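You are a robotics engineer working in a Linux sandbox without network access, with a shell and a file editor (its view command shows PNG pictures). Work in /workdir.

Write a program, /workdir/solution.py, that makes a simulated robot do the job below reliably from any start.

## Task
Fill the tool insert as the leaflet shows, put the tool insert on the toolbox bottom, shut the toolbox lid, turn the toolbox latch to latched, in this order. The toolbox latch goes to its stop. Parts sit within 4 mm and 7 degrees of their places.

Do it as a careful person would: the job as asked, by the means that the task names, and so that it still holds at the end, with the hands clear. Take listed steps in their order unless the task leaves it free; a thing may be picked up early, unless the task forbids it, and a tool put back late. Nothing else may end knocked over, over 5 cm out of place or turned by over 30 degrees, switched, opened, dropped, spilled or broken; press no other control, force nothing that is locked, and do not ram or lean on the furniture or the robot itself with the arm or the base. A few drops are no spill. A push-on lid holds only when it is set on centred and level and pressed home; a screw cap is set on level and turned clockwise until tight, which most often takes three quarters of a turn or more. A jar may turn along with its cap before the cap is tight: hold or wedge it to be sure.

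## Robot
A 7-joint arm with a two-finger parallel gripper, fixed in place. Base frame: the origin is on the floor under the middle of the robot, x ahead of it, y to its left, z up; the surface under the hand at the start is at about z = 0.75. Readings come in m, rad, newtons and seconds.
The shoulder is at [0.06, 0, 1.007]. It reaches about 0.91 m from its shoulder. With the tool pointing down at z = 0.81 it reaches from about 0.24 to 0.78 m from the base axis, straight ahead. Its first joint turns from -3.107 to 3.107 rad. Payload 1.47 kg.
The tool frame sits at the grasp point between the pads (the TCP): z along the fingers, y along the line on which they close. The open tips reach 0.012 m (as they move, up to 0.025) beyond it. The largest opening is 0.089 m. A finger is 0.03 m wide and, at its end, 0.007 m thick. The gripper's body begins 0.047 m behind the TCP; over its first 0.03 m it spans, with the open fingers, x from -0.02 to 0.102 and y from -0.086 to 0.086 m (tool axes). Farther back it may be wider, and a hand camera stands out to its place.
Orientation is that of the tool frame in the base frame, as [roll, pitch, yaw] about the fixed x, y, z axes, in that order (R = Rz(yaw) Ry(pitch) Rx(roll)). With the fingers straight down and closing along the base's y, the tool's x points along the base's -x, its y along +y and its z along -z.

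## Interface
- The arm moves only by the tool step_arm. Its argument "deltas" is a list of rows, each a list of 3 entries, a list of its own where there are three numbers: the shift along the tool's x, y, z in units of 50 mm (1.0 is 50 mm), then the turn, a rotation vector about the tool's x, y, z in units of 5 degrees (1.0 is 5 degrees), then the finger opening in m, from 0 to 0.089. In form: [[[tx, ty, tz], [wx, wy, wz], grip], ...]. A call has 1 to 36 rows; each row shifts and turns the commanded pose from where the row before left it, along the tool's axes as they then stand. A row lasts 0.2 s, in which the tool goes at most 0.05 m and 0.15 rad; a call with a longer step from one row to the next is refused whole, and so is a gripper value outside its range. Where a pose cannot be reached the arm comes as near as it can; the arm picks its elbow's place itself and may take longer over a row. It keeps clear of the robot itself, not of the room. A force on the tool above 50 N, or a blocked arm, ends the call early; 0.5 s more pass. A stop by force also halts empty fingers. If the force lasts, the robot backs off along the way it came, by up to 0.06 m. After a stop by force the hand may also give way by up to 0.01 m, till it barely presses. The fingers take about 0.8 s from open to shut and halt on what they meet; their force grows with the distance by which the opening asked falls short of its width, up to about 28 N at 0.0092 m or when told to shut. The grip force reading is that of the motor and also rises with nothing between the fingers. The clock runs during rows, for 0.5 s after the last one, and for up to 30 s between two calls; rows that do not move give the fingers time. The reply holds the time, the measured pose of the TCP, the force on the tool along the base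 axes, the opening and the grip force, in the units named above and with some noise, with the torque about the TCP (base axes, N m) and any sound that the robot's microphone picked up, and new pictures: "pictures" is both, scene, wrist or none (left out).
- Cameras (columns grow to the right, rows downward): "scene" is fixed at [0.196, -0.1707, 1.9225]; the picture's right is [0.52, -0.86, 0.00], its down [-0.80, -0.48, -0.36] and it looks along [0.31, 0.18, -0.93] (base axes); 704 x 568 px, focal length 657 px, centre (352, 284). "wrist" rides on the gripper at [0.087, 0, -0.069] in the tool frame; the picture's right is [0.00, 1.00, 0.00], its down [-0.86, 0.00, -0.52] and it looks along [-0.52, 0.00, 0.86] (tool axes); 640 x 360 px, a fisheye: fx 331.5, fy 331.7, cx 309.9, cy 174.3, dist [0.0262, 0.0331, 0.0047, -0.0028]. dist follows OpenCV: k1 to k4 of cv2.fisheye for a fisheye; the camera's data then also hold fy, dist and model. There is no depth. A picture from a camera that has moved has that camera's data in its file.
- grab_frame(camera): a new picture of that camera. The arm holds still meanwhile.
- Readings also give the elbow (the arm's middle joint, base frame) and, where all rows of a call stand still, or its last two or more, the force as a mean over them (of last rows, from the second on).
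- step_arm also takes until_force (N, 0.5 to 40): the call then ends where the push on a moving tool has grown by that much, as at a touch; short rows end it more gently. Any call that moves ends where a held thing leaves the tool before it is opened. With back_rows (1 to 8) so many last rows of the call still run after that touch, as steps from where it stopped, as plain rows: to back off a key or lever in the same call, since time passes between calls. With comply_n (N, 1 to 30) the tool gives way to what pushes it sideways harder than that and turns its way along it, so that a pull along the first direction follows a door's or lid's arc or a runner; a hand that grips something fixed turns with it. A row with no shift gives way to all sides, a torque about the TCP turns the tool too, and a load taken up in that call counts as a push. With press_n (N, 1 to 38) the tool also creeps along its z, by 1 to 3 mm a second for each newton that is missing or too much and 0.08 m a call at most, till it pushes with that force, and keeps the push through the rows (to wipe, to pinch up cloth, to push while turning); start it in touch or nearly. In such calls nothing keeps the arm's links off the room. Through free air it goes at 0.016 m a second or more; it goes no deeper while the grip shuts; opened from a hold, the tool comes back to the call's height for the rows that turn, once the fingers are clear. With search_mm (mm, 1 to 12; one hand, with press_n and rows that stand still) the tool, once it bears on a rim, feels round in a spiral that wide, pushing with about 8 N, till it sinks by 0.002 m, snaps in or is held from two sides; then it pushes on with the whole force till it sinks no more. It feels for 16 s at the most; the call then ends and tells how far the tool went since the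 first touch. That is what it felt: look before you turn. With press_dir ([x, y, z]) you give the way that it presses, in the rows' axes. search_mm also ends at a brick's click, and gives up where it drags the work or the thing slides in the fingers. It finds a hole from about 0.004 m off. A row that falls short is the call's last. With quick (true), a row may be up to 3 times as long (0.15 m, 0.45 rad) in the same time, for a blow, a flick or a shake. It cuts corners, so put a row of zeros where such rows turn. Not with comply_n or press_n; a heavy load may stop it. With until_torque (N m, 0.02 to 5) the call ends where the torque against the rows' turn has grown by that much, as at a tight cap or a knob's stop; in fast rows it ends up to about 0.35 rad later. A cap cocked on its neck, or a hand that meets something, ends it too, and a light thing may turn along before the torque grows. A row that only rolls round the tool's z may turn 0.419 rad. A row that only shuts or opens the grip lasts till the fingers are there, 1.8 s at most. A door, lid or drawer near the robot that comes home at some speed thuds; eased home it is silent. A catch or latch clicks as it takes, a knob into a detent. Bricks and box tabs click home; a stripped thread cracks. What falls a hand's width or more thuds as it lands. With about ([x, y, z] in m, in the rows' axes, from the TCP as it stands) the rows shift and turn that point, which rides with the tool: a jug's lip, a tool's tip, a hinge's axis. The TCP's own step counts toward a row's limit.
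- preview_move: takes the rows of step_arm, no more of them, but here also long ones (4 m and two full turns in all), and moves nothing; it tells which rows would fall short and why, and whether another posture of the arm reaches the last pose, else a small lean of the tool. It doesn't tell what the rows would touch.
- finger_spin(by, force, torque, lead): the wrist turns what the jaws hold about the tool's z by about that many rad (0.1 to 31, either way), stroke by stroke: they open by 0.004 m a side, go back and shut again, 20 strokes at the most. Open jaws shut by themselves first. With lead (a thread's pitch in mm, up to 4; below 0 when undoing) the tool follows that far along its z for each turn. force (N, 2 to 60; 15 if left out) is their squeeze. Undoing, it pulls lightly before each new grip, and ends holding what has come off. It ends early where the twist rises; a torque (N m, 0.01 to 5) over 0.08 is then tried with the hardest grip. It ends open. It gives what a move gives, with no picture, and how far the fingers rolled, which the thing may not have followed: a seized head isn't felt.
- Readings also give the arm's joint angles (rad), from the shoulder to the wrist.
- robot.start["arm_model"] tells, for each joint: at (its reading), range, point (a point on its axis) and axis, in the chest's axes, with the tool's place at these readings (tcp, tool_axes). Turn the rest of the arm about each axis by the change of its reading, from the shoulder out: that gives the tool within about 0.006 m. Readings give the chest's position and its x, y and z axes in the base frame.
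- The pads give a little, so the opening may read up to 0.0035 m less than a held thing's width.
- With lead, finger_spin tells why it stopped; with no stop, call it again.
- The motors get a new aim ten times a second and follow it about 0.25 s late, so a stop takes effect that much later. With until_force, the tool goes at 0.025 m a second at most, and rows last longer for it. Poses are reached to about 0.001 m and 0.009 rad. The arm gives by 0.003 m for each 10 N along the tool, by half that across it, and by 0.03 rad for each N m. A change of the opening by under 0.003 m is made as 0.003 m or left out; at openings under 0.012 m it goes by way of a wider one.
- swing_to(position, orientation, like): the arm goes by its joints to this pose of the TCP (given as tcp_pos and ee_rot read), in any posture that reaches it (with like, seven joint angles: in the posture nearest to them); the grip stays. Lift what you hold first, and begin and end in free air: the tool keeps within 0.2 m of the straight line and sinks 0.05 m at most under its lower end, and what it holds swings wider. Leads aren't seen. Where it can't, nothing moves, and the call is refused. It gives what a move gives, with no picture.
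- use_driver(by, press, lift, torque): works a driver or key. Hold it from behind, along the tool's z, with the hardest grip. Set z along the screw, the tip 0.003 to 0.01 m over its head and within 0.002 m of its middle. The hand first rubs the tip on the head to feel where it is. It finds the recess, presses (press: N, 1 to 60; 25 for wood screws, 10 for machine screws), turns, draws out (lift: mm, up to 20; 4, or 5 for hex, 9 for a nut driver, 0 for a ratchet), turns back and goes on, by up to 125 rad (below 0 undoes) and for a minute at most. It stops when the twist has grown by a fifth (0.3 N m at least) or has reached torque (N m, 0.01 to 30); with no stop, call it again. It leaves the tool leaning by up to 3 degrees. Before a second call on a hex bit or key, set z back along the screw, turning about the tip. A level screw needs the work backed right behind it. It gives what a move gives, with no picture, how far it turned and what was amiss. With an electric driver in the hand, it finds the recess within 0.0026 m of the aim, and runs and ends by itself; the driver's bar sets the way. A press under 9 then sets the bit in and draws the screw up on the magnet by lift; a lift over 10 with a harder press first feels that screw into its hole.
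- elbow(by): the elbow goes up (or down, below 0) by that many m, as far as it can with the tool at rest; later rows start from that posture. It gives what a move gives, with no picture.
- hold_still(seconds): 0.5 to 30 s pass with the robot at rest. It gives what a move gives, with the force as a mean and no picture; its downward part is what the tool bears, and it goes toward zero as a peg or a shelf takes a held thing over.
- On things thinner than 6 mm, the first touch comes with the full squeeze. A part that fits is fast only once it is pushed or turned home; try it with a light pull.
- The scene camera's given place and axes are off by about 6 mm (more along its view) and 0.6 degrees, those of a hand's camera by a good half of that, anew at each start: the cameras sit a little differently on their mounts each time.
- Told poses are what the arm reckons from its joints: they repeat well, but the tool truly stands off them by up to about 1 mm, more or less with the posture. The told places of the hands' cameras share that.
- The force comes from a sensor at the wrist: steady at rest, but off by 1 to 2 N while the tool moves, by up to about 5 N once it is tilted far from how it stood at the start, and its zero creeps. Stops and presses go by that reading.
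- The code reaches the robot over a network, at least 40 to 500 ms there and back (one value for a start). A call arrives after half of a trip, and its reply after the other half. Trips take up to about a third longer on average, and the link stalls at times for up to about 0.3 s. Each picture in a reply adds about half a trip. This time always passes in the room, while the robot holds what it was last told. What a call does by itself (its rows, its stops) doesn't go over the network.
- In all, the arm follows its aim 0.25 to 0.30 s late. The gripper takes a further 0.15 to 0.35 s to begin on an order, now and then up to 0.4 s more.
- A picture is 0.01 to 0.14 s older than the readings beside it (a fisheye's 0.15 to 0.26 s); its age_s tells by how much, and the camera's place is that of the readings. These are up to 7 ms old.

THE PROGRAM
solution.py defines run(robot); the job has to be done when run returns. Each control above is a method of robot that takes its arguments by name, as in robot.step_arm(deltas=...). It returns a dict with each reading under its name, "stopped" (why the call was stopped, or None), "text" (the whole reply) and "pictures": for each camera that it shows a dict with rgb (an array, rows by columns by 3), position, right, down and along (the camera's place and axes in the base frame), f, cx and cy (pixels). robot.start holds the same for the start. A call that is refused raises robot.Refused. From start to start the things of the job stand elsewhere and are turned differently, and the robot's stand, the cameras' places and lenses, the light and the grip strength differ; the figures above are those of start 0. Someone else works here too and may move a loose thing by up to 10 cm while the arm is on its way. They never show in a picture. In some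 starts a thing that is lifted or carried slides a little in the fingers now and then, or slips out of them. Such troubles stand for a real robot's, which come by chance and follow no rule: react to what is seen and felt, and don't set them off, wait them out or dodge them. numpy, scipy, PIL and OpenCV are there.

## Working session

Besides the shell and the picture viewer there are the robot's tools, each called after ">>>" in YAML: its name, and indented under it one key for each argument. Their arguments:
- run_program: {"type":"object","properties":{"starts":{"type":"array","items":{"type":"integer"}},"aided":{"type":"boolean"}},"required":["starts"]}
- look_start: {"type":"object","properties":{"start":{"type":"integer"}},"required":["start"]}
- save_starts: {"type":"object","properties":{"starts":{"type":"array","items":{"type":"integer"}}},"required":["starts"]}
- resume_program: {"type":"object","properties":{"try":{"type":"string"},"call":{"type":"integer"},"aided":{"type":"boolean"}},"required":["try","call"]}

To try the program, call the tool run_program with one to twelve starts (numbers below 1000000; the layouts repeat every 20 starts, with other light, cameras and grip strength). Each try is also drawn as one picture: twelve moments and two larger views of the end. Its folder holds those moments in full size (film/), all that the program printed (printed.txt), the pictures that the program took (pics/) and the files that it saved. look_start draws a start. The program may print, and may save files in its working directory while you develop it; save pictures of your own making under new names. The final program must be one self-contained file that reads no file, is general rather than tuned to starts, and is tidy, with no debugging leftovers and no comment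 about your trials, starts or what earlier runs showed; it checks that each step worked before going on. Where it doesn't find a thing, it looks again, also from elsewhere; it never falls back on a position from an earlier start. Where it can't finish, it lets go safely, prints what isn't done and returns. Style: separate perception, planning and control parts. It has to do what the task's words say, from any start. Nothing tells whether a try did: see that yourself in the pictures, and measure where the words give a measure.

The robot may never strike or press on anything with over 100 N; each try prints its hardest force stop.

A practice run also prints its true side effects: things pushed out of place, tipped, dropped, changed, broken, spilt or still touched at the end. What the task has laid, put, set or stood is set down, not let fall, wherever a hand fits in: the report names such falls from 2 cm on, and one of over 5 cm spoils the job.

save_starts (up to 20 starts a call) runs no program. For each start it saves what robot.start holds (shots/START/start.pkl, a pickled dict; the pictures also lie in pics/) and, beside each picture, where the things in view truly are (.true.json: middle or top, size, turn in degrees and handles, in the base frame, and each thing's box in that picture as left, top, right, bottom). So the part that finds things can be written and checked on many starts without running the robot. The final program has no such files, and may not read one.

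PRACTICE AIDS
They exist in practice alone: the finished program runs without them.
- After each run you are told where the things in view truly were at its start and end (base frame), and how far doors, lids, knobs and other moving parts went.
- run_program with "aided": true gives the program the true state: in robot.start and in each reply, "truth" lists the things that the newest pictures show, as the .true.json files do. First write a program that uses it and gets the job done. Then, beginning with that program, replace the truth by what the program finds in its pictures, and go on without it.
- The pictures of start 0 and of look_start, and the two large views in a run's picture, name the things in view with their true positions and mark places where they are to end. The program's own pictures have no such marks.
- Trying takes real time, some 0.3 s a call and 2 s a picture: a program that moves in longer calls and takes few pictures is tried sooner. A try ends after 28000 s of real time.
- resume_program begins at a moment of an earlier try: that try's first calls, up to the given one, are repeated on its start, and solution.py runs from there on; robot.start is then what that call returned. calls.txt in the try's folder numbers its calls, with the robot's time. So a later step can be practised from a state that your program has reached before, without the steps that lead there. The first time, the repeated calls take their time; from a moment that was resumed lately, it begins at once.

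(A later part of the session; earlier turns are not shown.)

View /workdir/v/a.png

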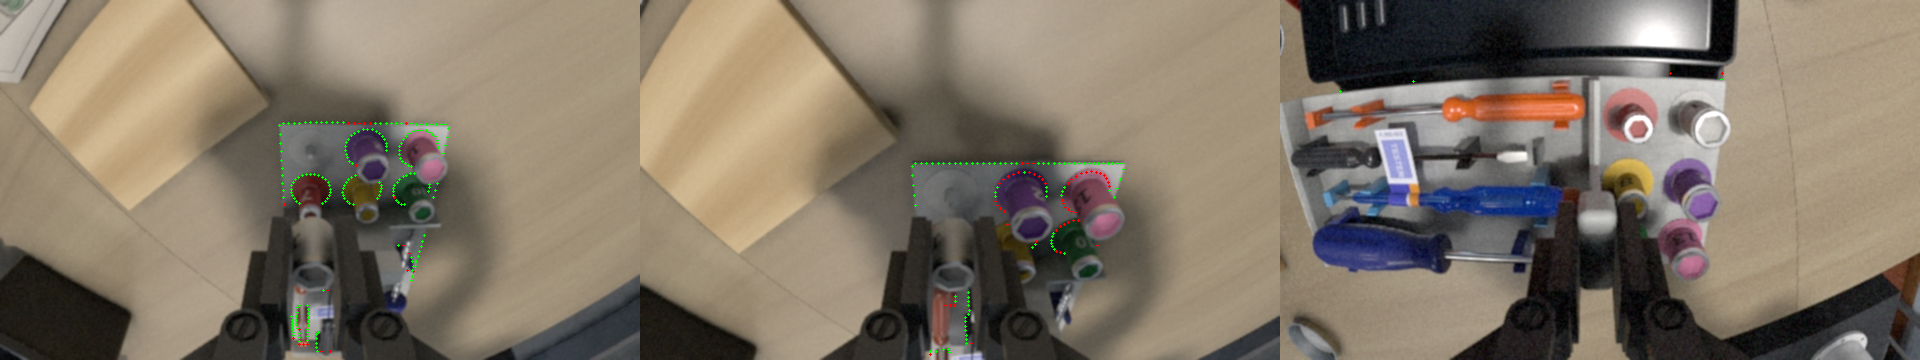

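```bash
cd /workdir; ls; wc -l src/*; cat dev/build.sh; cat dev/ed.py; cat dev/hooks.py; cat dev/resume.py; cat dev/rec.py
```

```text
__pycache__
dev
pics
runs
shots
solution.py
src
src_old
src_old2
src_old3
src_old4
src_old5
src_old6
start0
v
  364 src/a_models.py
  517 src/b_perception.py
  528 src/c_planning.py
   85 src/d_control.py
  489 src/e_job.py
 1983 total
#!/bin/bash
# build.sh [extra.py] : dev build with recorder
cd /workdir; cat src/a_models.py src/b_perception.py src/c_planning.py src/d_control.py src/e_job.py dev/hooks.py "$@" dev/rec.py > solution.py; python -c "import solution"
def sub(f,a,b):
    f='/workdir/src/'+{'a':'a_models.py','b':'b_perception.py','c':'c_planning.py','d':'d_control.py','e':'e_job.py'}[f]
    s=open(f).read(); assert s.count(a)==1,(f,a,s.count(a)); open(f,'w').write(s.replace(a,b))
def between(f,a,b,new):
    f='/workdir/src/'+{'a':'a_models.py','b':'b_perception.py','c':'c_planning.py','d':'d_control.py','e':'e_job.py'}[f]
    s=open(f).read(); assert s.count(a)==1,(f,a,s.count(a)); i=s.index(a); j=s.index(b,i+1); open(f,'w').write(s[:i]+new+s[j:])

# ---- dev hooks
np.set_printoptions(precision=1,suppress=True,linewidth=200)
JOB=[None]; QUIET=[0]
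def _d(a,b,axes=None):
    axes=level_frame(a) if axes is None else axes
    return np.r_[(b[:3,3]-a[:3,3])@axes[:3,:3], turn_vector(b@inv(a))@axes[:3,:3]/DEG]
def _pk(known): return [(t.name,t is SHUT_TOOLBOX,p) for t,p in known]
_track=track
def track(thing,guess,views,leeway,reach=8.0,known=(),axes=None):
    import sys
    if QUIET[0]: return _track(thing,guess,views,leeway,reach,known,axes)
    who=sys._getframe(1).f_code.co_name
    keep=[]; global fit_outline; _f=fit_outline
    def spy(*a,**k):
        keep.append(_f(*a,**k)); return keep[-1]
    fit_outline=spy
    try: f=_track(thing,guess,views,leeway,reach,known,axes)
    finally: fit_outline=_f
    g=keep[0] if keep else None
    if views: LOG[-1].setdefault('fits',[]).append(dict(who=who,thing=thing.name,shut=thing is SHUT_TOOLBOX,guess=guess,pose=g and g.pose,support=g and g.support,strain=g and g.strain,colour=g and g.colour,ok=f is not None,leeway=leeway,axes=axes,views=[v.index for v in views],mount=views[0].camera.mount.copy(),gains=views[0].camera.gains,known=_pk(known)))
    dbg('  fit',who[:7],thing.name[:10],'ok' if f else 'FAIL',*(() if g is None else (np.round(100*np.array(g.support)).astype(int),'c%.2f'%g.colour,'s%.1f'%g.strain,_d(guess,g.pose,axes))))
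    return f
_detect=detect
def detect(thing,views,area,known):
    t=time.time(); QUIET[0]+=1
    try: f=_detect(thing,views,area,known)
    finally: QUIET[0]-=1
    LOG[-1].setdefault('detects',[]).append(dict(thing=thing.name,shut=thing is SHUT_TOOLBOX,pose=f and f.pose,area=area,views=[v.index for v in views],mount=views[0].camera.mount.copy(),gains=views[0].camera.gains,known=_pk(known)))
    dbg('  detect',thing.name[:10],*(['NONE'] if f is None else (np.round(100*np.array(f.support)).astype(int),'c%.2f'%f.colour,'s%.1f'%f.strain,f.pose[:3,3],'%d/%d'%(heading_of(f.pose)/DEG,rise_of(f.pose)/DEG))),'%.1fs'%(time.time()-t)); return f
_hex=hex_evidence
def hex_evidence(socket,pose,view):
    e=_hex(socket,pose,view); dbg('  hex',socket.name[:6],'%d/%d'%(heading_of(pose)/DEG,rise_of(pose)/DEG),'%.2f'%e); return e
_View=View
class View(_View):
    def __init__(s,picture,*a):
        _View.__init__(s,picture,*a); s.index=picture.get('index')
def _wrap(cls,name):
    f=getattr(cls,name)
    def g(self,*a,**k):
        JOB[0]=self; tag(name+' '+' '.join(getattr(x,'name','') or getattr(getattr(x,'thing',None),'name','') for x in a))
        if name in('seat','fill_insert','stow_insert','shut_lid','turn_latch'):
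            LOG[-1]['state']=dict(step=name,mount=self.camera.mount.copy(),gains=self.camera.gains,known=_pk(self.scene.known()),seated=[t.name for t in self.scene.seated],spots=self.scene.free_spots,opening=self.arm.opening)
        dbg('==',TAG[0],'@%d'%(len(LOG)-1), self.carried.name if self.carried else '')
        try: return f(self,*a,**k)
        except Setback as e:
            if not hasattr(e,'said'): e.said=1; dbg('!! SETBACK',e,'@%d'%(len(LOG)-1))
            raise
    setattr(cls,name,g)
for _n in ('find','take','put','back_off','put_aside','lead'): _wrap(Worker,_n)
for _n in ('survey','learn_camera_mount','take_stock','seat','fill_insert','stow_insert','shut_lid','turn_latch'): _wrap(Job,_n)
_tab=tab_is_covered
def tab_is_covered(pose,views):
    dbg('  tab',[colour_share(view,"lid",apply(pose,SHUT_TAB),()).mean().round(2) for view in views]); return _tab(pose,views)

# ---- dev resume
def run(robot):
    import glob, pickle
    s=robot.start; hit=None
    for f in sorted(glob.glob('/workdir/runs/0*/log.pkl'))[::-1]:
        L=pickle.load(open(f,'rb'))
        if L[0]['r']['t']>1: continue
        near=[e for e in L if 'state' in e and 't' in e['r'] and norm(np.array(e['r']['tcp_pos'])-s['tcp_pos'])<0.002 and norm(np.array(e['r']['joint angles'])-s['joint angles'])<0.03]
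        if near: hit=min(near,key=lambda e:abs(e['r']['t']-s['t'])); break
    st=hit['state']; dbg('resume',f,st['step'],hit['r']['t'],s['t'])
    robot.start.update({k:L[0]['r'][k] for k in ('arm_model','chest axes','chest position')})
    job=Job(robot); T={t.name:t for t in (*PARTS,INSERT,BOARD,LEAFLET,OPEN_TOOLBOX)}; T['toolbox']=OPEN_TOOLBOX
    job.camera.mount,job.camera.gains=st['mount'],st['gains']
    for n,shut,p in st['known']: job.scene[SHUT_TOOLBOX if shut else T[n]]=p
    job.scene.seated={T[n] for n in st['seated']}; job.scene.free_spots=st['spots']; job.arm.opening=st['opening']
    order=['take_stock','fill_insert','stow_insert','shut_lid','turn_latch']
    for n in order[:order.index(st['step'].replace('seat','fill_insert'))]: setattr(job,n,lambda:True)
    job.run()

# ---- dev recorder
import pickle, time, traceback
LOG=[]; TAG=['']; TRUTH={}
def dbg(*a):
    print(*a, file=open('p.txt','a'))
def tag(t): TAG[0]=t
class Recorder:
    def __init__(s, robot):
        s._r=robot; s.Refused=robot.Refused; s.start=dict(robot.start)
        if 'arm_model' not in s.start: s.start['arm_model']=ARM_MODEL
        s._keep('start',{},s.start)
    def _keep(s,name,kw,r):
        for p in (r.get('pictures') or {}).values(): p['index']=len(LOG)
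        r=dict(r); pics=r.get('pictures') or {}
        if name=='preview_move': dbg('   preview',r['text'][:200].replace('\n',' | '))
        r['pictures']={c:{k:v for k,v in p.items() if k!='rgb'} for c,p in pics.items()}
        for t in r.get('truth',[]) or []: TRUTH[t['name']]=t
        LOG.append(dict(call=name,kw=kw,r=r,tag=TAG[0]))
        if 'tcp_pos' in r:
            known=('t:','tcp_pos','ee_rot','wrist_force','mean force','moment','finger_gap','grasp_force','joint','elbow','chest','joints allow')
            extra=[l for l in r['text'].split('\n') if not l.startswith(known)] if name!='start' else []
            dbg('   #%d'%(len(LOG)-1),name[:5],len(kw.get('deltas',[])),{k:v for k,v in kw.items() if k not in('deltas','position','orientation','like','pictures')} or '','t',r['t'],np.round(np.array(r['tcp_pos'])*1000,1).tolist(),'F',r.get('mean force',r['wrist_force']),'g',round(r['finger_gap']*1000,1),r['grasp_force'],'q',np.round(r['joint angles'],2).tolist(),'PIC' if pics else '',extra or '',r['stopped'] or '')
    def __getattr__(s,name):
        f=getattr(s._r,name)
        def g(**kw):
            try: r=f(**kw)
            except s.Refused as e:
                dbg('   refused',name,str(e)[:200]); raise
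            s._keep(name,kw,r); return r
        return g
ARM_MODEL={'at': [1.20515, -0.4962, -0.57125, 1.72613, -0.26948, 1.83417, -2.52235], 'range': [[-3.05433, 3.05433], [-2.02458, 2.05949], [-3.05433, 3.05433], [-0.05236, 3.15905], [-3.05433, 3.05433], [-1.65806, 3.10669], [-3.05433, 3.05433]], 'point': [[0.06, 0.0, 0.0], [0.06, 0.0, 0.0], [0.0101, -0.1303, 0.2577], [0.0505, -0.1041, 0.2787], [0.3161, 0.0597, 0.4398], [0.3161, 0.0597, 0.4398], [0.3779, 0.1038, 0.3427]], 'axis': [[0.0, 0.0, 1.0], [-0.9339, 0.3575, 0.0], [-0.1702, -0.4445, 0.8794], [-0.6156, 0.7448, 0.2574], [0.7865, 0.5604, 0.2597], [-0.5804, 0.8144, 0.0003], [-0.0008, -0.0002, -1.0]], 'tcp': [0.3778, 0.1038, 0.1929], 'tool_axes': [[-1.0, 0.0001, 0.0008], [0.0001, 1.0, -0.0002], [-0.0008, -0.0002, -1.0]]}
_run=run
def run(robot):
    t0=time.time()
    try: _run(Recorder(robot))
    except Exception:
        dbg(traceback.format_exc()); raise
    finally:
        pickle.dump(LOG,open('log.pkl','wb')); dbg('real s',round(time.time()-t0))
```

```bash
cd /workdir; cat src/e_job.py
```

```text
# ======================================================================================
# The job
# ======================================================================================

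class Setback(Exception):
    """A step didn't work."""


class NoWay(Setback):
    """The arm has no way to a pose."""


class GaveUp(Exception):
    """A step didn't work however often it was tried."""


class Worker:
    """The robot's skills: it travels, finds things, and takes and puts them."""

    def __init__(self, robot):
        self.arm, self.camera, self.scene = Arm(robot), Camera(), Scene()
        self.kinematics = Kinematics(robot.start)
        self.planner = Planner(self.kinematics, self.scene)
        self.errand = None      # the errand of the thing in the hand
        self.held = None        # that thing's pose in the hand
        self.missed = {}        # for a thing, the ways along which it has just been looked at in vain

    @property
    def carried(self):
        return self.errand and self.errand.thing

    def on_table(self, bearing, radius):
        return (self.kinematics.shoulder + apply(turn(z=bearing), (radius, 0, 0))) * (1, 1, 0) + TABLE * UP

    # ---- Travelling

    def feel_load(self):
        """Note where the thing in the hand now is, or that it has slipped out."""
        thing = self.carried
        if thing:
            pose = self.arm.pose @ self.held
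            self.scene.place(thing, pose)
            if self.arm.gap < 0.45 * thing.width:
                self.errand = None
                self.scene.place(thing, shift(*pose[:2, 3]) @ turn(z=heading_of(pose)) @ thing.rests[0])
                raise Setback(f"the {thing.name} slipped out of the fingers")

    def move(self, *poses, **options):
        arrived = self.arm.move(*poses, **options)
        self.feel_load()
        if not arrived:
            raise Setback("the hand was stopped on its way")

    def lower(self, *poses, step=3.0):
        self.move(*poses, step=step, turn_step=1.5 * DEG, until_force=5)

    def swing(self, hand, joints, halvings=2):
        start = self.arm.joints
        arrived = self.arm.swing(hand, joints)
        self.feel_load()
        if not arrived:
            if self.arm.stopped:
                raise Setback("the arm was stopped on its way")
            if not halvings:
                raise NoWay("the arm couldn't swing over")
            middle = (start + joints) / 2
            self.swing(self.kinematics.forward(middle)[0], middle, halvings - 1)
            self.swing(hand, joints, halvings - 1)

    def travel(self, hand, joints):
        if joints is None:
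            raise NoWay("the place is out of reach")
        route = self.planner.route(self.arm.joints, joints, self.arm.gap, self.carried)
        if self.carried is INSERT:
            poses = self.planner.level_carry(self.arm.joints, route, self.held)
            self.move(*poses[:-1], hand, step=14, turn_step=4 * DEG, until_force=10)
            return
        for stop in route:
            self.swing(hand if stop is joints else self.kinematics.forward(stop)[0], stop)

    def back_off(self):
        """Come free after a setback: open what holds nothing, and go up."""
        if not self.carried:
            self.arm.fingers(max(self.arm.opening, min(self.arm.gap + 8, 89)))
        if self.arm.aim[2, 2] > -np.cos(45 * DEG):
            self.arm.move(drawn_back(self.arm.aim), step=5.0, until_force=10)
        lift = TABLE + 90 - lowest_point(self.arm.aim, self.arm.gap)
        if lift > 0:
            self.arm.move(shift(z=lift) @ self.arm.aim, step=5.0, until_force=10)

    # ---- Finding things

    def look(self):
        view = View(self.arm.look(), self.camera, self.arm.pose, self.arm.gap)
        self.feel_load()
        return view

    def look_at(self, target, distance, heading, pitches, shunned=()):
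        """A view of the target from about this side, or None if there is no safe one."""
        found = self.planner.viewpoint(target, distance, heading, pitches, self.arm.gap, self.carried, shunned)
        try:
            self.travel(*found or (None, None))
        except NoWay:
            return None
        return self.look()

    def views_of(self, plans, shunned=()):
        """The views that these (target, distance, heading, pitches) give, each along another way."""
        views = []
        for plan in plans:
            views += filter(None, [self.look_at(*plan, [*shunned, *(view.way for view in views)])])
        return views

    def close_views(self, thing):
        return self.views_of(self.planner.close_looks(thing), self.missed.get(thing, ()))

    def sight(self, thing, views, target, span=130):
        """Find the thing in the views: where it was last seen, else up to `span` from the target."""
        fit = locate(thing, self.scene[thing], views, self.scene.known(thing)) if thing in self.scene else None
        if views and (fit is None or np.mean(fit.support) < 0.72 or fit.colour < 0.2):
            found = detect(thing, views, square_around(target, span), self.scene.known(*self.scene.group(thing)))
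            fit = max(filter(None, (fit, found)), key=lambda fit: fit.score, default=None)
        if fit:
            self.scene.place(thing, fit.pose)
        return fit is not None

    def sight_neighbours(self, thing, views):
        target = self.scene[thing][:3, 3]
        for part in PARTS:
            if part not in (thing, self.carried, *self.scene.seated):
                if norm(self.scene[part][:3, 3] - target) < 120 if part in self.scene else part.is_socket == thing.is_socket:
                    self.sight(part, views, target)

    def measure(self, thing):
        """Fit the thing in two close views, and anew if they were badly aimed. Returns the views, or None."""
        for _ in range(3):
            expected, views = self.scene[thing], self.close_views(thing)
            missed = self.missed.pop(thing, [])
            if not self.sight(thing, views, expected[:3, 3]):
                self.missed[thing] = missed[-2:] + [view.way for view in views]
                return None
            distance, angle = apart(expected, self.scene[thing])
            if distance < 25 and np.sin(angle) < 0.4:
                break
        self.sight_neighbours(thing, views)
        return views

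    def find(self, thing):
        """Measure the thing where it was last seen; failing that, look for it round there and all over the table."""
        views = thing in self.scene and self.measure(thing)
        last = self.scene[thing if thing in self.scene else INSERT][:3, 3]
        targets = [self.on_table(bearing * DEG, radius) for bearing in range(-100, 76, 25) for radius in (420, 660)]
        distance = 300 if isinstance(thing, Part) else 450
        for target in [last, *sorted(targets, key=lambda target: norm(target - last))]:
            if not views:
                view = self.look_at(target, distance, self.kinematics.bearing(target), (15, 31, 45))
                views = view and self.sight(thing, [view], target, 0.8 * distance) and self.measure(thing)
        if not views:
            raise Setback(f"the {thing.name} can't be found")
        return views

    def keep_up_with(self, thing, view):
        """Correct the thing's pose by a view on the way to it."""
        pose = self.scene[thing]
        fit = track(thing, pose, [view], (3, 3, 0, 0, 0, 0.05 * (not stands(pose))), 6, self.scene.known(thing))
        if fit is None:
            raise Setback(f"the {thing.name} isn't where it was")
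        self.scene.place(thing, fit.pose)

    # ---- Taking and putting

    def take(self, errand, grasp):
        thing = errand.thing
        self.scene.seated.discard(thing)
        self.arm.fingers(thing.width + OPEN_TO_TAKE)
        way = self.planner.way_to_grasp(errand, grasp)
        self.travel(way[0], self.planner.posture(way, self.scene.obstacles(thing)))
        for stage, step in ((1, 4.0), (2, 1.5)):
            self.keep_up_with(thing, self.look())
            self.lower(self.planner.way_to_grasp(errand, grasp)[stage], step=step)
        self.arm.fingers(0)
        if not thing.width - 5.5 < self.arm.gap < thing.width + 2:
            raise Setback(f"the fingers didn't get hold of the {thing.name}")
        self.errand, self.held = errand, inv(self.arm.pose) @ self.scene[thing]
        if thing is not INSERT:
            self.held = pinched(self.held)
        self.check_hold(self.look(), resting=True)
        self.move(*self.planner.way_down(errand, self.arm.aim)[-2::-1], step=6.0)

    def check_hold(self, view, resting=False):
        """See how the thing now lies in the fingers."""
        thing = self.carried
        pads = self.arm.pose @ shift(z=finger_tip(thing.width) - 5)
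        fit = track_in_hand(thing, self.scene[thing], view, pads, self.scene.known(thing), resting)
        if fit:
            self.held = inv(self.arm.pose) @ fit.pose
            self.feel_load()

    def put(self):
        errand, thing = self.errand, self.carried
        found = (self.planner.place_for(errand, self.held)
                 or self.planner.place_for(errand, self.held, give=2.0 if errand.carrier else 12.0))
        if found is None:
            raise Setback(f"the {thing.name} can't be put in its place as it is held")
        way = self.planner.way_to_place(errand, found[1], self.held)
        self.travel(way[0], self.planner.posture(way, self.scene.obstacles(thing)))
        for stage in (0, 1):
            if stage:
                self.lower(way[1], step=4.0)
            view = self.look()
            self.check_hold(view)
            if errand.carrier:
                self.keep_up_with(errand.carrier, view)
            way = self.planner.way_to_place(errand, found[1], self.held)
        self.lower(*way[1:-1], shift(z=13) @ way[-1], step=1.5)
        self.set_down(way[-1])
        place = self.planner.carrier_pose(errand) @ found[1]
        if errand.carrier and thing.is_socket:
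            self.work_onto_peg(place)
        self.let_go()
        self.scene.place(thing, place)
        self.move(*way[-2::-1], step=6.0)

    def set_down(self, hand):
        """Go the last stretch by touch."""
        aim = shift(*0.7 * self.arm.lag(self.held[:3, 3])) @ hand
        self.arm.move(shift(z=12.5) @ aim, shift(z=-3) @ aim, step=0.6, until_force=3.5)
        self.feel_load()

    def work_onto_peg(self, place):
        """After an early touch, see whether the socket has slid in the fingers; if not, feel round for the peg."""
        socket, limit = self.carried, place[2, 3] + 5
        if self.scene[socket][2, 3] > limit:
            self.check_hold(self.look())
        if self.scene[socket][2, 3] > limit:
            self.arm.feel_for_hole(3, 8)
            self.feel_load()
        if self.scene[socket][2, 3] > limit:
            raise Setback(f"the {socket.name} didn't go down over its peg")

    def let_go(self):
        self.arm.fingers(self.carried.width + OPEN_TO_LEAVE)
        self.errand = None

    def deliver(self):
        """Put the thing in the hand in its place. After a setback, look anew, but never tilt the insert for it."""
        for tries_left in (2, 1, 0):
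            try:
                return self.put()
            except Setback as setback:
                if not (self.carried and tries_left) or self.errand.carrier is OPEN_TOOLBOX:
                    raise
                print("Setback:", setback)
                self.back_off()
                if self.errand.carrier:
                    self.find(self.errand.carrier)

    def put_aside(self, taken_from):
        """Put the thing in the hand on a free spot, the insert back; failing that, down where it is."""
        thing = self.carried
        self.back_off()
        self.errand = (Errand(INSERT, [], [(0.0, taken_from)], None, STRAIGHT_DOWN) if thing is INSERT
                       else self.planner.table_errand(thing, [], thing.rests))
        try:
            self.deliver()
        finally:
            if self.carried:
                self.arm.move(shift(z=TABLE - lowest_point(self.arm.aim, self.arm.gap)) @ self.arm.aim,
                              step=2.0, until_force=3.5)
                self.feel_load()
                self.let_go()

    def do_errand(self, errands):
        """Do the first of the errands for which there is a grasp. It ends with the hand empty."""
        for errand in errands:
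            grasp, taken_from = self.planner.grasp_for(errand), self.scene[errand.thing]
            if grasp is not None:
                try:
                    self.take(errand, grasp)
                    return self.deliver()
                finally:
                    if self.carried:
                        self.put_aside(taken_from)
        raise Setback("the fingers have no room")

    # ---- Moving what is hinged to the toolbox; the ways are given in its frame

    def begin_at(self, toolbox, way):
        """Go to the beginning of the way in a posture that allows all of it."""
        poses = [self.scene[toolbox] @ hand for hand in way]
        for joints in self.planner.easy_postures(poses, self.scene.obstacles(toolbox)):
            self.travel(poses[0], joints)
            if self.arm.can_follow(poses[::len(poses) // 35 + 1][1:] + poses[-1:]):
                self.keep_up_with(toolbox, self.look())
                return
        raise Setback("the arm has no posture for this move")

    def along(self, toolbox, way, **options):
        self.move(*(self.scene[toolbox] @ hand for hand in way), **options)

    def lead(self, toolbox, way, squeezed):
        """Pinch what is at the way's start, lead it along if it is there, and draw back."""
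        self.arm.fingers(OPEN_AT_TOOLBOX)
        self.begin_at(toolbox, [drawn_back(way[0]), *way, drawn_back(way[-1])])
        try:
            self.along(toolbox, way[:1], step=3.0, until_force=5)
            self.arm.fingers(squeezed)
            if self.arm.gap > squeezed + 1:
                self.along(toolbox, way[1:])
        finally:
            self.arm.fingers(OPEN_AT_TOOLBOX)
            self.arm.move(drawn_back(self.arm.aim), step=8.0)


class Job(Worker):
    """The task's steps, each with its check."""

    def attempt(self, step, *things, tries):
        """Repeat a step until it tells that it is done."""
        trouble = "its check failed"
        for _ in range(tries):
            try:
                if step(*things):
                    return
            except Setback as setback:
                trouble = setback
                print("Setback:", setback)
                self.back_off()
        raise GaveUp(trouble)

    def survey(self):
        """Look over the table from high up until the insert and the toolbox are found. Returns the views."""
        shots = []
        for bearings in ((30, -5, -40, -70), (-105, 65), (100, -140)):
            for bearing in np.array(bearings) * DEG:
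                self.travel(*self.planner.viewpoint(self.on_table(bearing, 560), 470, bearing, [31], self.arm.gap)
                            or (None, None))
                shots.append((self.arm.look(), self.camera, self.arm.pose, self.arm.gap))
            self.camera.balance([shot[0] for shot in shots[:3]])
            views, area = [View(*shot) for shot in shots], square_around(self.kinematics.shoulder, 900)
            self.scene.clear()
            for thing, cell in ((OPEN_TOOLBOX, 8), (LEAFLET, 8), (INSERT, 4), (BOARD, 4)):
                score, pose = search(thing, thing.rests[0], views, area, cell, self.scene.known())[0]
                if score > 0.5:
                    self.scene[thing] = pose
            if INSERT in self.scene and OPEN_TOOLBOX in self.scene:
                return views
        raise Setback("the tool insert and the open toolbox can't both be found")

    def learn_camera_mount(self):
        """Calibrate the camera by views of the insert from above and from four sides."""
        target = self.scene[INSERT][:3, 3]
        view = self.look_at(target, 300, self.kinematics.bearing(target), (31, 20))
        score, pose = search(INSERT, INSERT.rests[0], [view], square_around(target, 150), 3)[0] if view else (0, None)
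        if score < 0.4:
            raise Setback("the tool insert isn't where it was")
        self.scene[INSERT] = pose
        views = [self.look_at(apply(pose, (60, 0, 0)), 190, heading_of(pose) + side * DEG, (15, 0, 25))
                 for side in (-90, 0, 90, 180)]
        pose = calibrate(self.camera, INSERT, pose, [view, *filter(None, views)])
        if pose is None:
            raise Setback("the views of the tool insert don't agree")
        self.scene[INSERT] = pose

    def take_stock(self):
        """Note where the things are, and where the table is free."""
        overview = self.survey()
        self.learn_camera_mount()
        for part in SCREWDRIVERS:
            self.sight(part, overview, self.on_table(-40 * DEG, 520), 480)
        if BOARD in self.scene:
            target, views = self.scene[BOARD][:3, 3], self.close_views(BOARD)
            for thing in (BOARD, *SOCKETS):
                self.sight(thing, views, target)
        spots = [self.on_table(bearing * DEG, radius) for bearing in range(-75, 61, 5) for radius in (420, 480, 540)]
        self.scene.free_spots = bare_table(overview, spots)
        return True

    def note_seat(self, part):
        """Tell whether the part was last seen in its seat, and note it."""
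        distance, angle = apart(self.scene[part], self.scene[INSERT] @ part.seat)
        if distance < (2.7 if part.is_socket else 3.2) and angle < 5 * DEG:
            self.scene.seated.add(part)
        return part in self.scene.seated

    def check_seat(self, part, views):
        """Tell whether the views show the part in its seat, and note it."""
        self.scene.seated.discard(part)
        fit = track_in_seat(part, self.scene[INSERT] @ part.seat, views, self.scene.known(part))
        if fit:
            self.scene[part] = fit.pose
        return fit is not None and self.note_seat(part)

    def seat(self, part):
        """Bring the part into its seat, or one step nearer to it. Tells whether it is seated."""
        views = self.find(part)
        if part.is_socket:
            self.scene[part] = hex_first(part, self.scene[part], views)
        if beyond(INSERT, self.scene[part][:3, 3], self.scene.known()) < 0:
            self.keep_up_with(INSERT, views[-1])
            if self.note_seat(part):
                return True
        self.do_errand(self.planner.errands_for(part))
        if apart(self.scene[part], self.scene[INSERT] @ part.seat)[0] > 15:
            return False
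        view = self.look()
        self.keep_up_with(INSERT, view)
        return self.check_seat(part, [view])

    def fill_insert(self):
        for part in PARTS * 2:
            if part not in self.scene.seated:
                self.attempt(self.seat, part, tries=12)
        views = self.find(INSERT)
        for part in SCREWDRIVERS:
            self.check_seat(part, views)
        views = self.views_of(self.planner.looks_at_pegs())
        self.sight(INSERT, views, self.scene[INSERT][:3, 3], 40)
        for part in SOCKETS:
            self.check_seat(part, views)
        return len(self.scene.seated) == len(PARTS)

    def insert_is_stowed(self):
        return norm(apply(inv(self.scene[OPEN_TOOLBOX]), self.scene[INSERT][:3, 3])[:2]) < 8

    def parts_stayed_seated(self):
        """Look down into the toolbox from several sides, until each part has shown in its seat."""
        unseen, target = PARTS, self.scene[INSERT][:3, 3]
        for side in (0, 90, -90, 45, -45):
            view = self.look_at(target, 260, heading_of(self.scene[OPEN_TOOLBOX]) + side * DEG, (31, 25, 38))
            if view and self.sight(INSERT, [view], target, 40):
                unseen = [part for part in unseen if not self.check_seat(part, [view])]
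            if not unseen:
                return True
        return False

    def stow_insert(self):
        self.find(OPEN_TOOLBOX)
        if not self.insert_is_stowed():
            self.attempt(self.fill_insert, tries=2)
            self.do_errand([stow_errand()])
        return self.parts_stayed_seated() and self.insert_is_stowed()

    def lid_is_shut(self):
        """Measure the toolbox as a shut one; if it doesn't look so, note it as open again."""
        self.scene[SHUT_TOOLBOX] = self.scene.pop(OPEN_TOOLBOX)
        if not self.measure(SHUT_TOOLBOX):
            self.scene[OPEN_TOOLBOX] = self.scene.pop(SHUT_TOOLBOX)
        return SHUT_TOOLBOX in self.scene

    def shut_lid(self):
        self.find(OPEN_TOOLBOX)
        try:
            self.lead(OPEN_TOOLBOX, lid_arc(), 31)
        except Setback as setback:
            print("Setback:", setback)
        self.arm.heard = ""
        return self.lid_is_shut()

    def push_latch_up(self):
        way = latch_push()
        self.arm.fingers(0)
        self.begin_at(SHUT_TOOLBOX, way)
        self.along(SHUT_TOOLBOX, way[1:2], step=6.0, until_force=8)
        self.along(SHUT_TOOLBOX, way[2:-1], step=2.0)
        self.along(SHUT_TOOLBOX, way[-1:], step=8.0)

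    def turn_latch(self):
        self.lead(SHUT_TOOLBOX, latch_lift(), 33)
        self.push_latch_up()
        self.lead(SHUT_TOOLBOX, latch_twist(), 30)
        views = self.find(SHUT_TOOLBOX)
        return "click" in self.arm.heard and tab_is_covered(self.scene[SHUT_TOOLBOX], views)

    def run(self):
        steps = {"finding the things": self.take_stock, "filling the tool insert": self.fill_insert,
                 "putting the insert into the toolbox": self.stow_insert,
                 "shutting the lid": self.shut_lid, "latching the toolbox": self.turn_latch}
        for index, step in enumerate(steps.values()):
            try:
                self.attempt(step, tries=3)
            except GaveUp as trouble:
                print(f"Not done: {', '.join(list(steps)[index:])} ({trouble}).")
                return
        print("Done.")


def run(robot):
    Job(robot).run()
```

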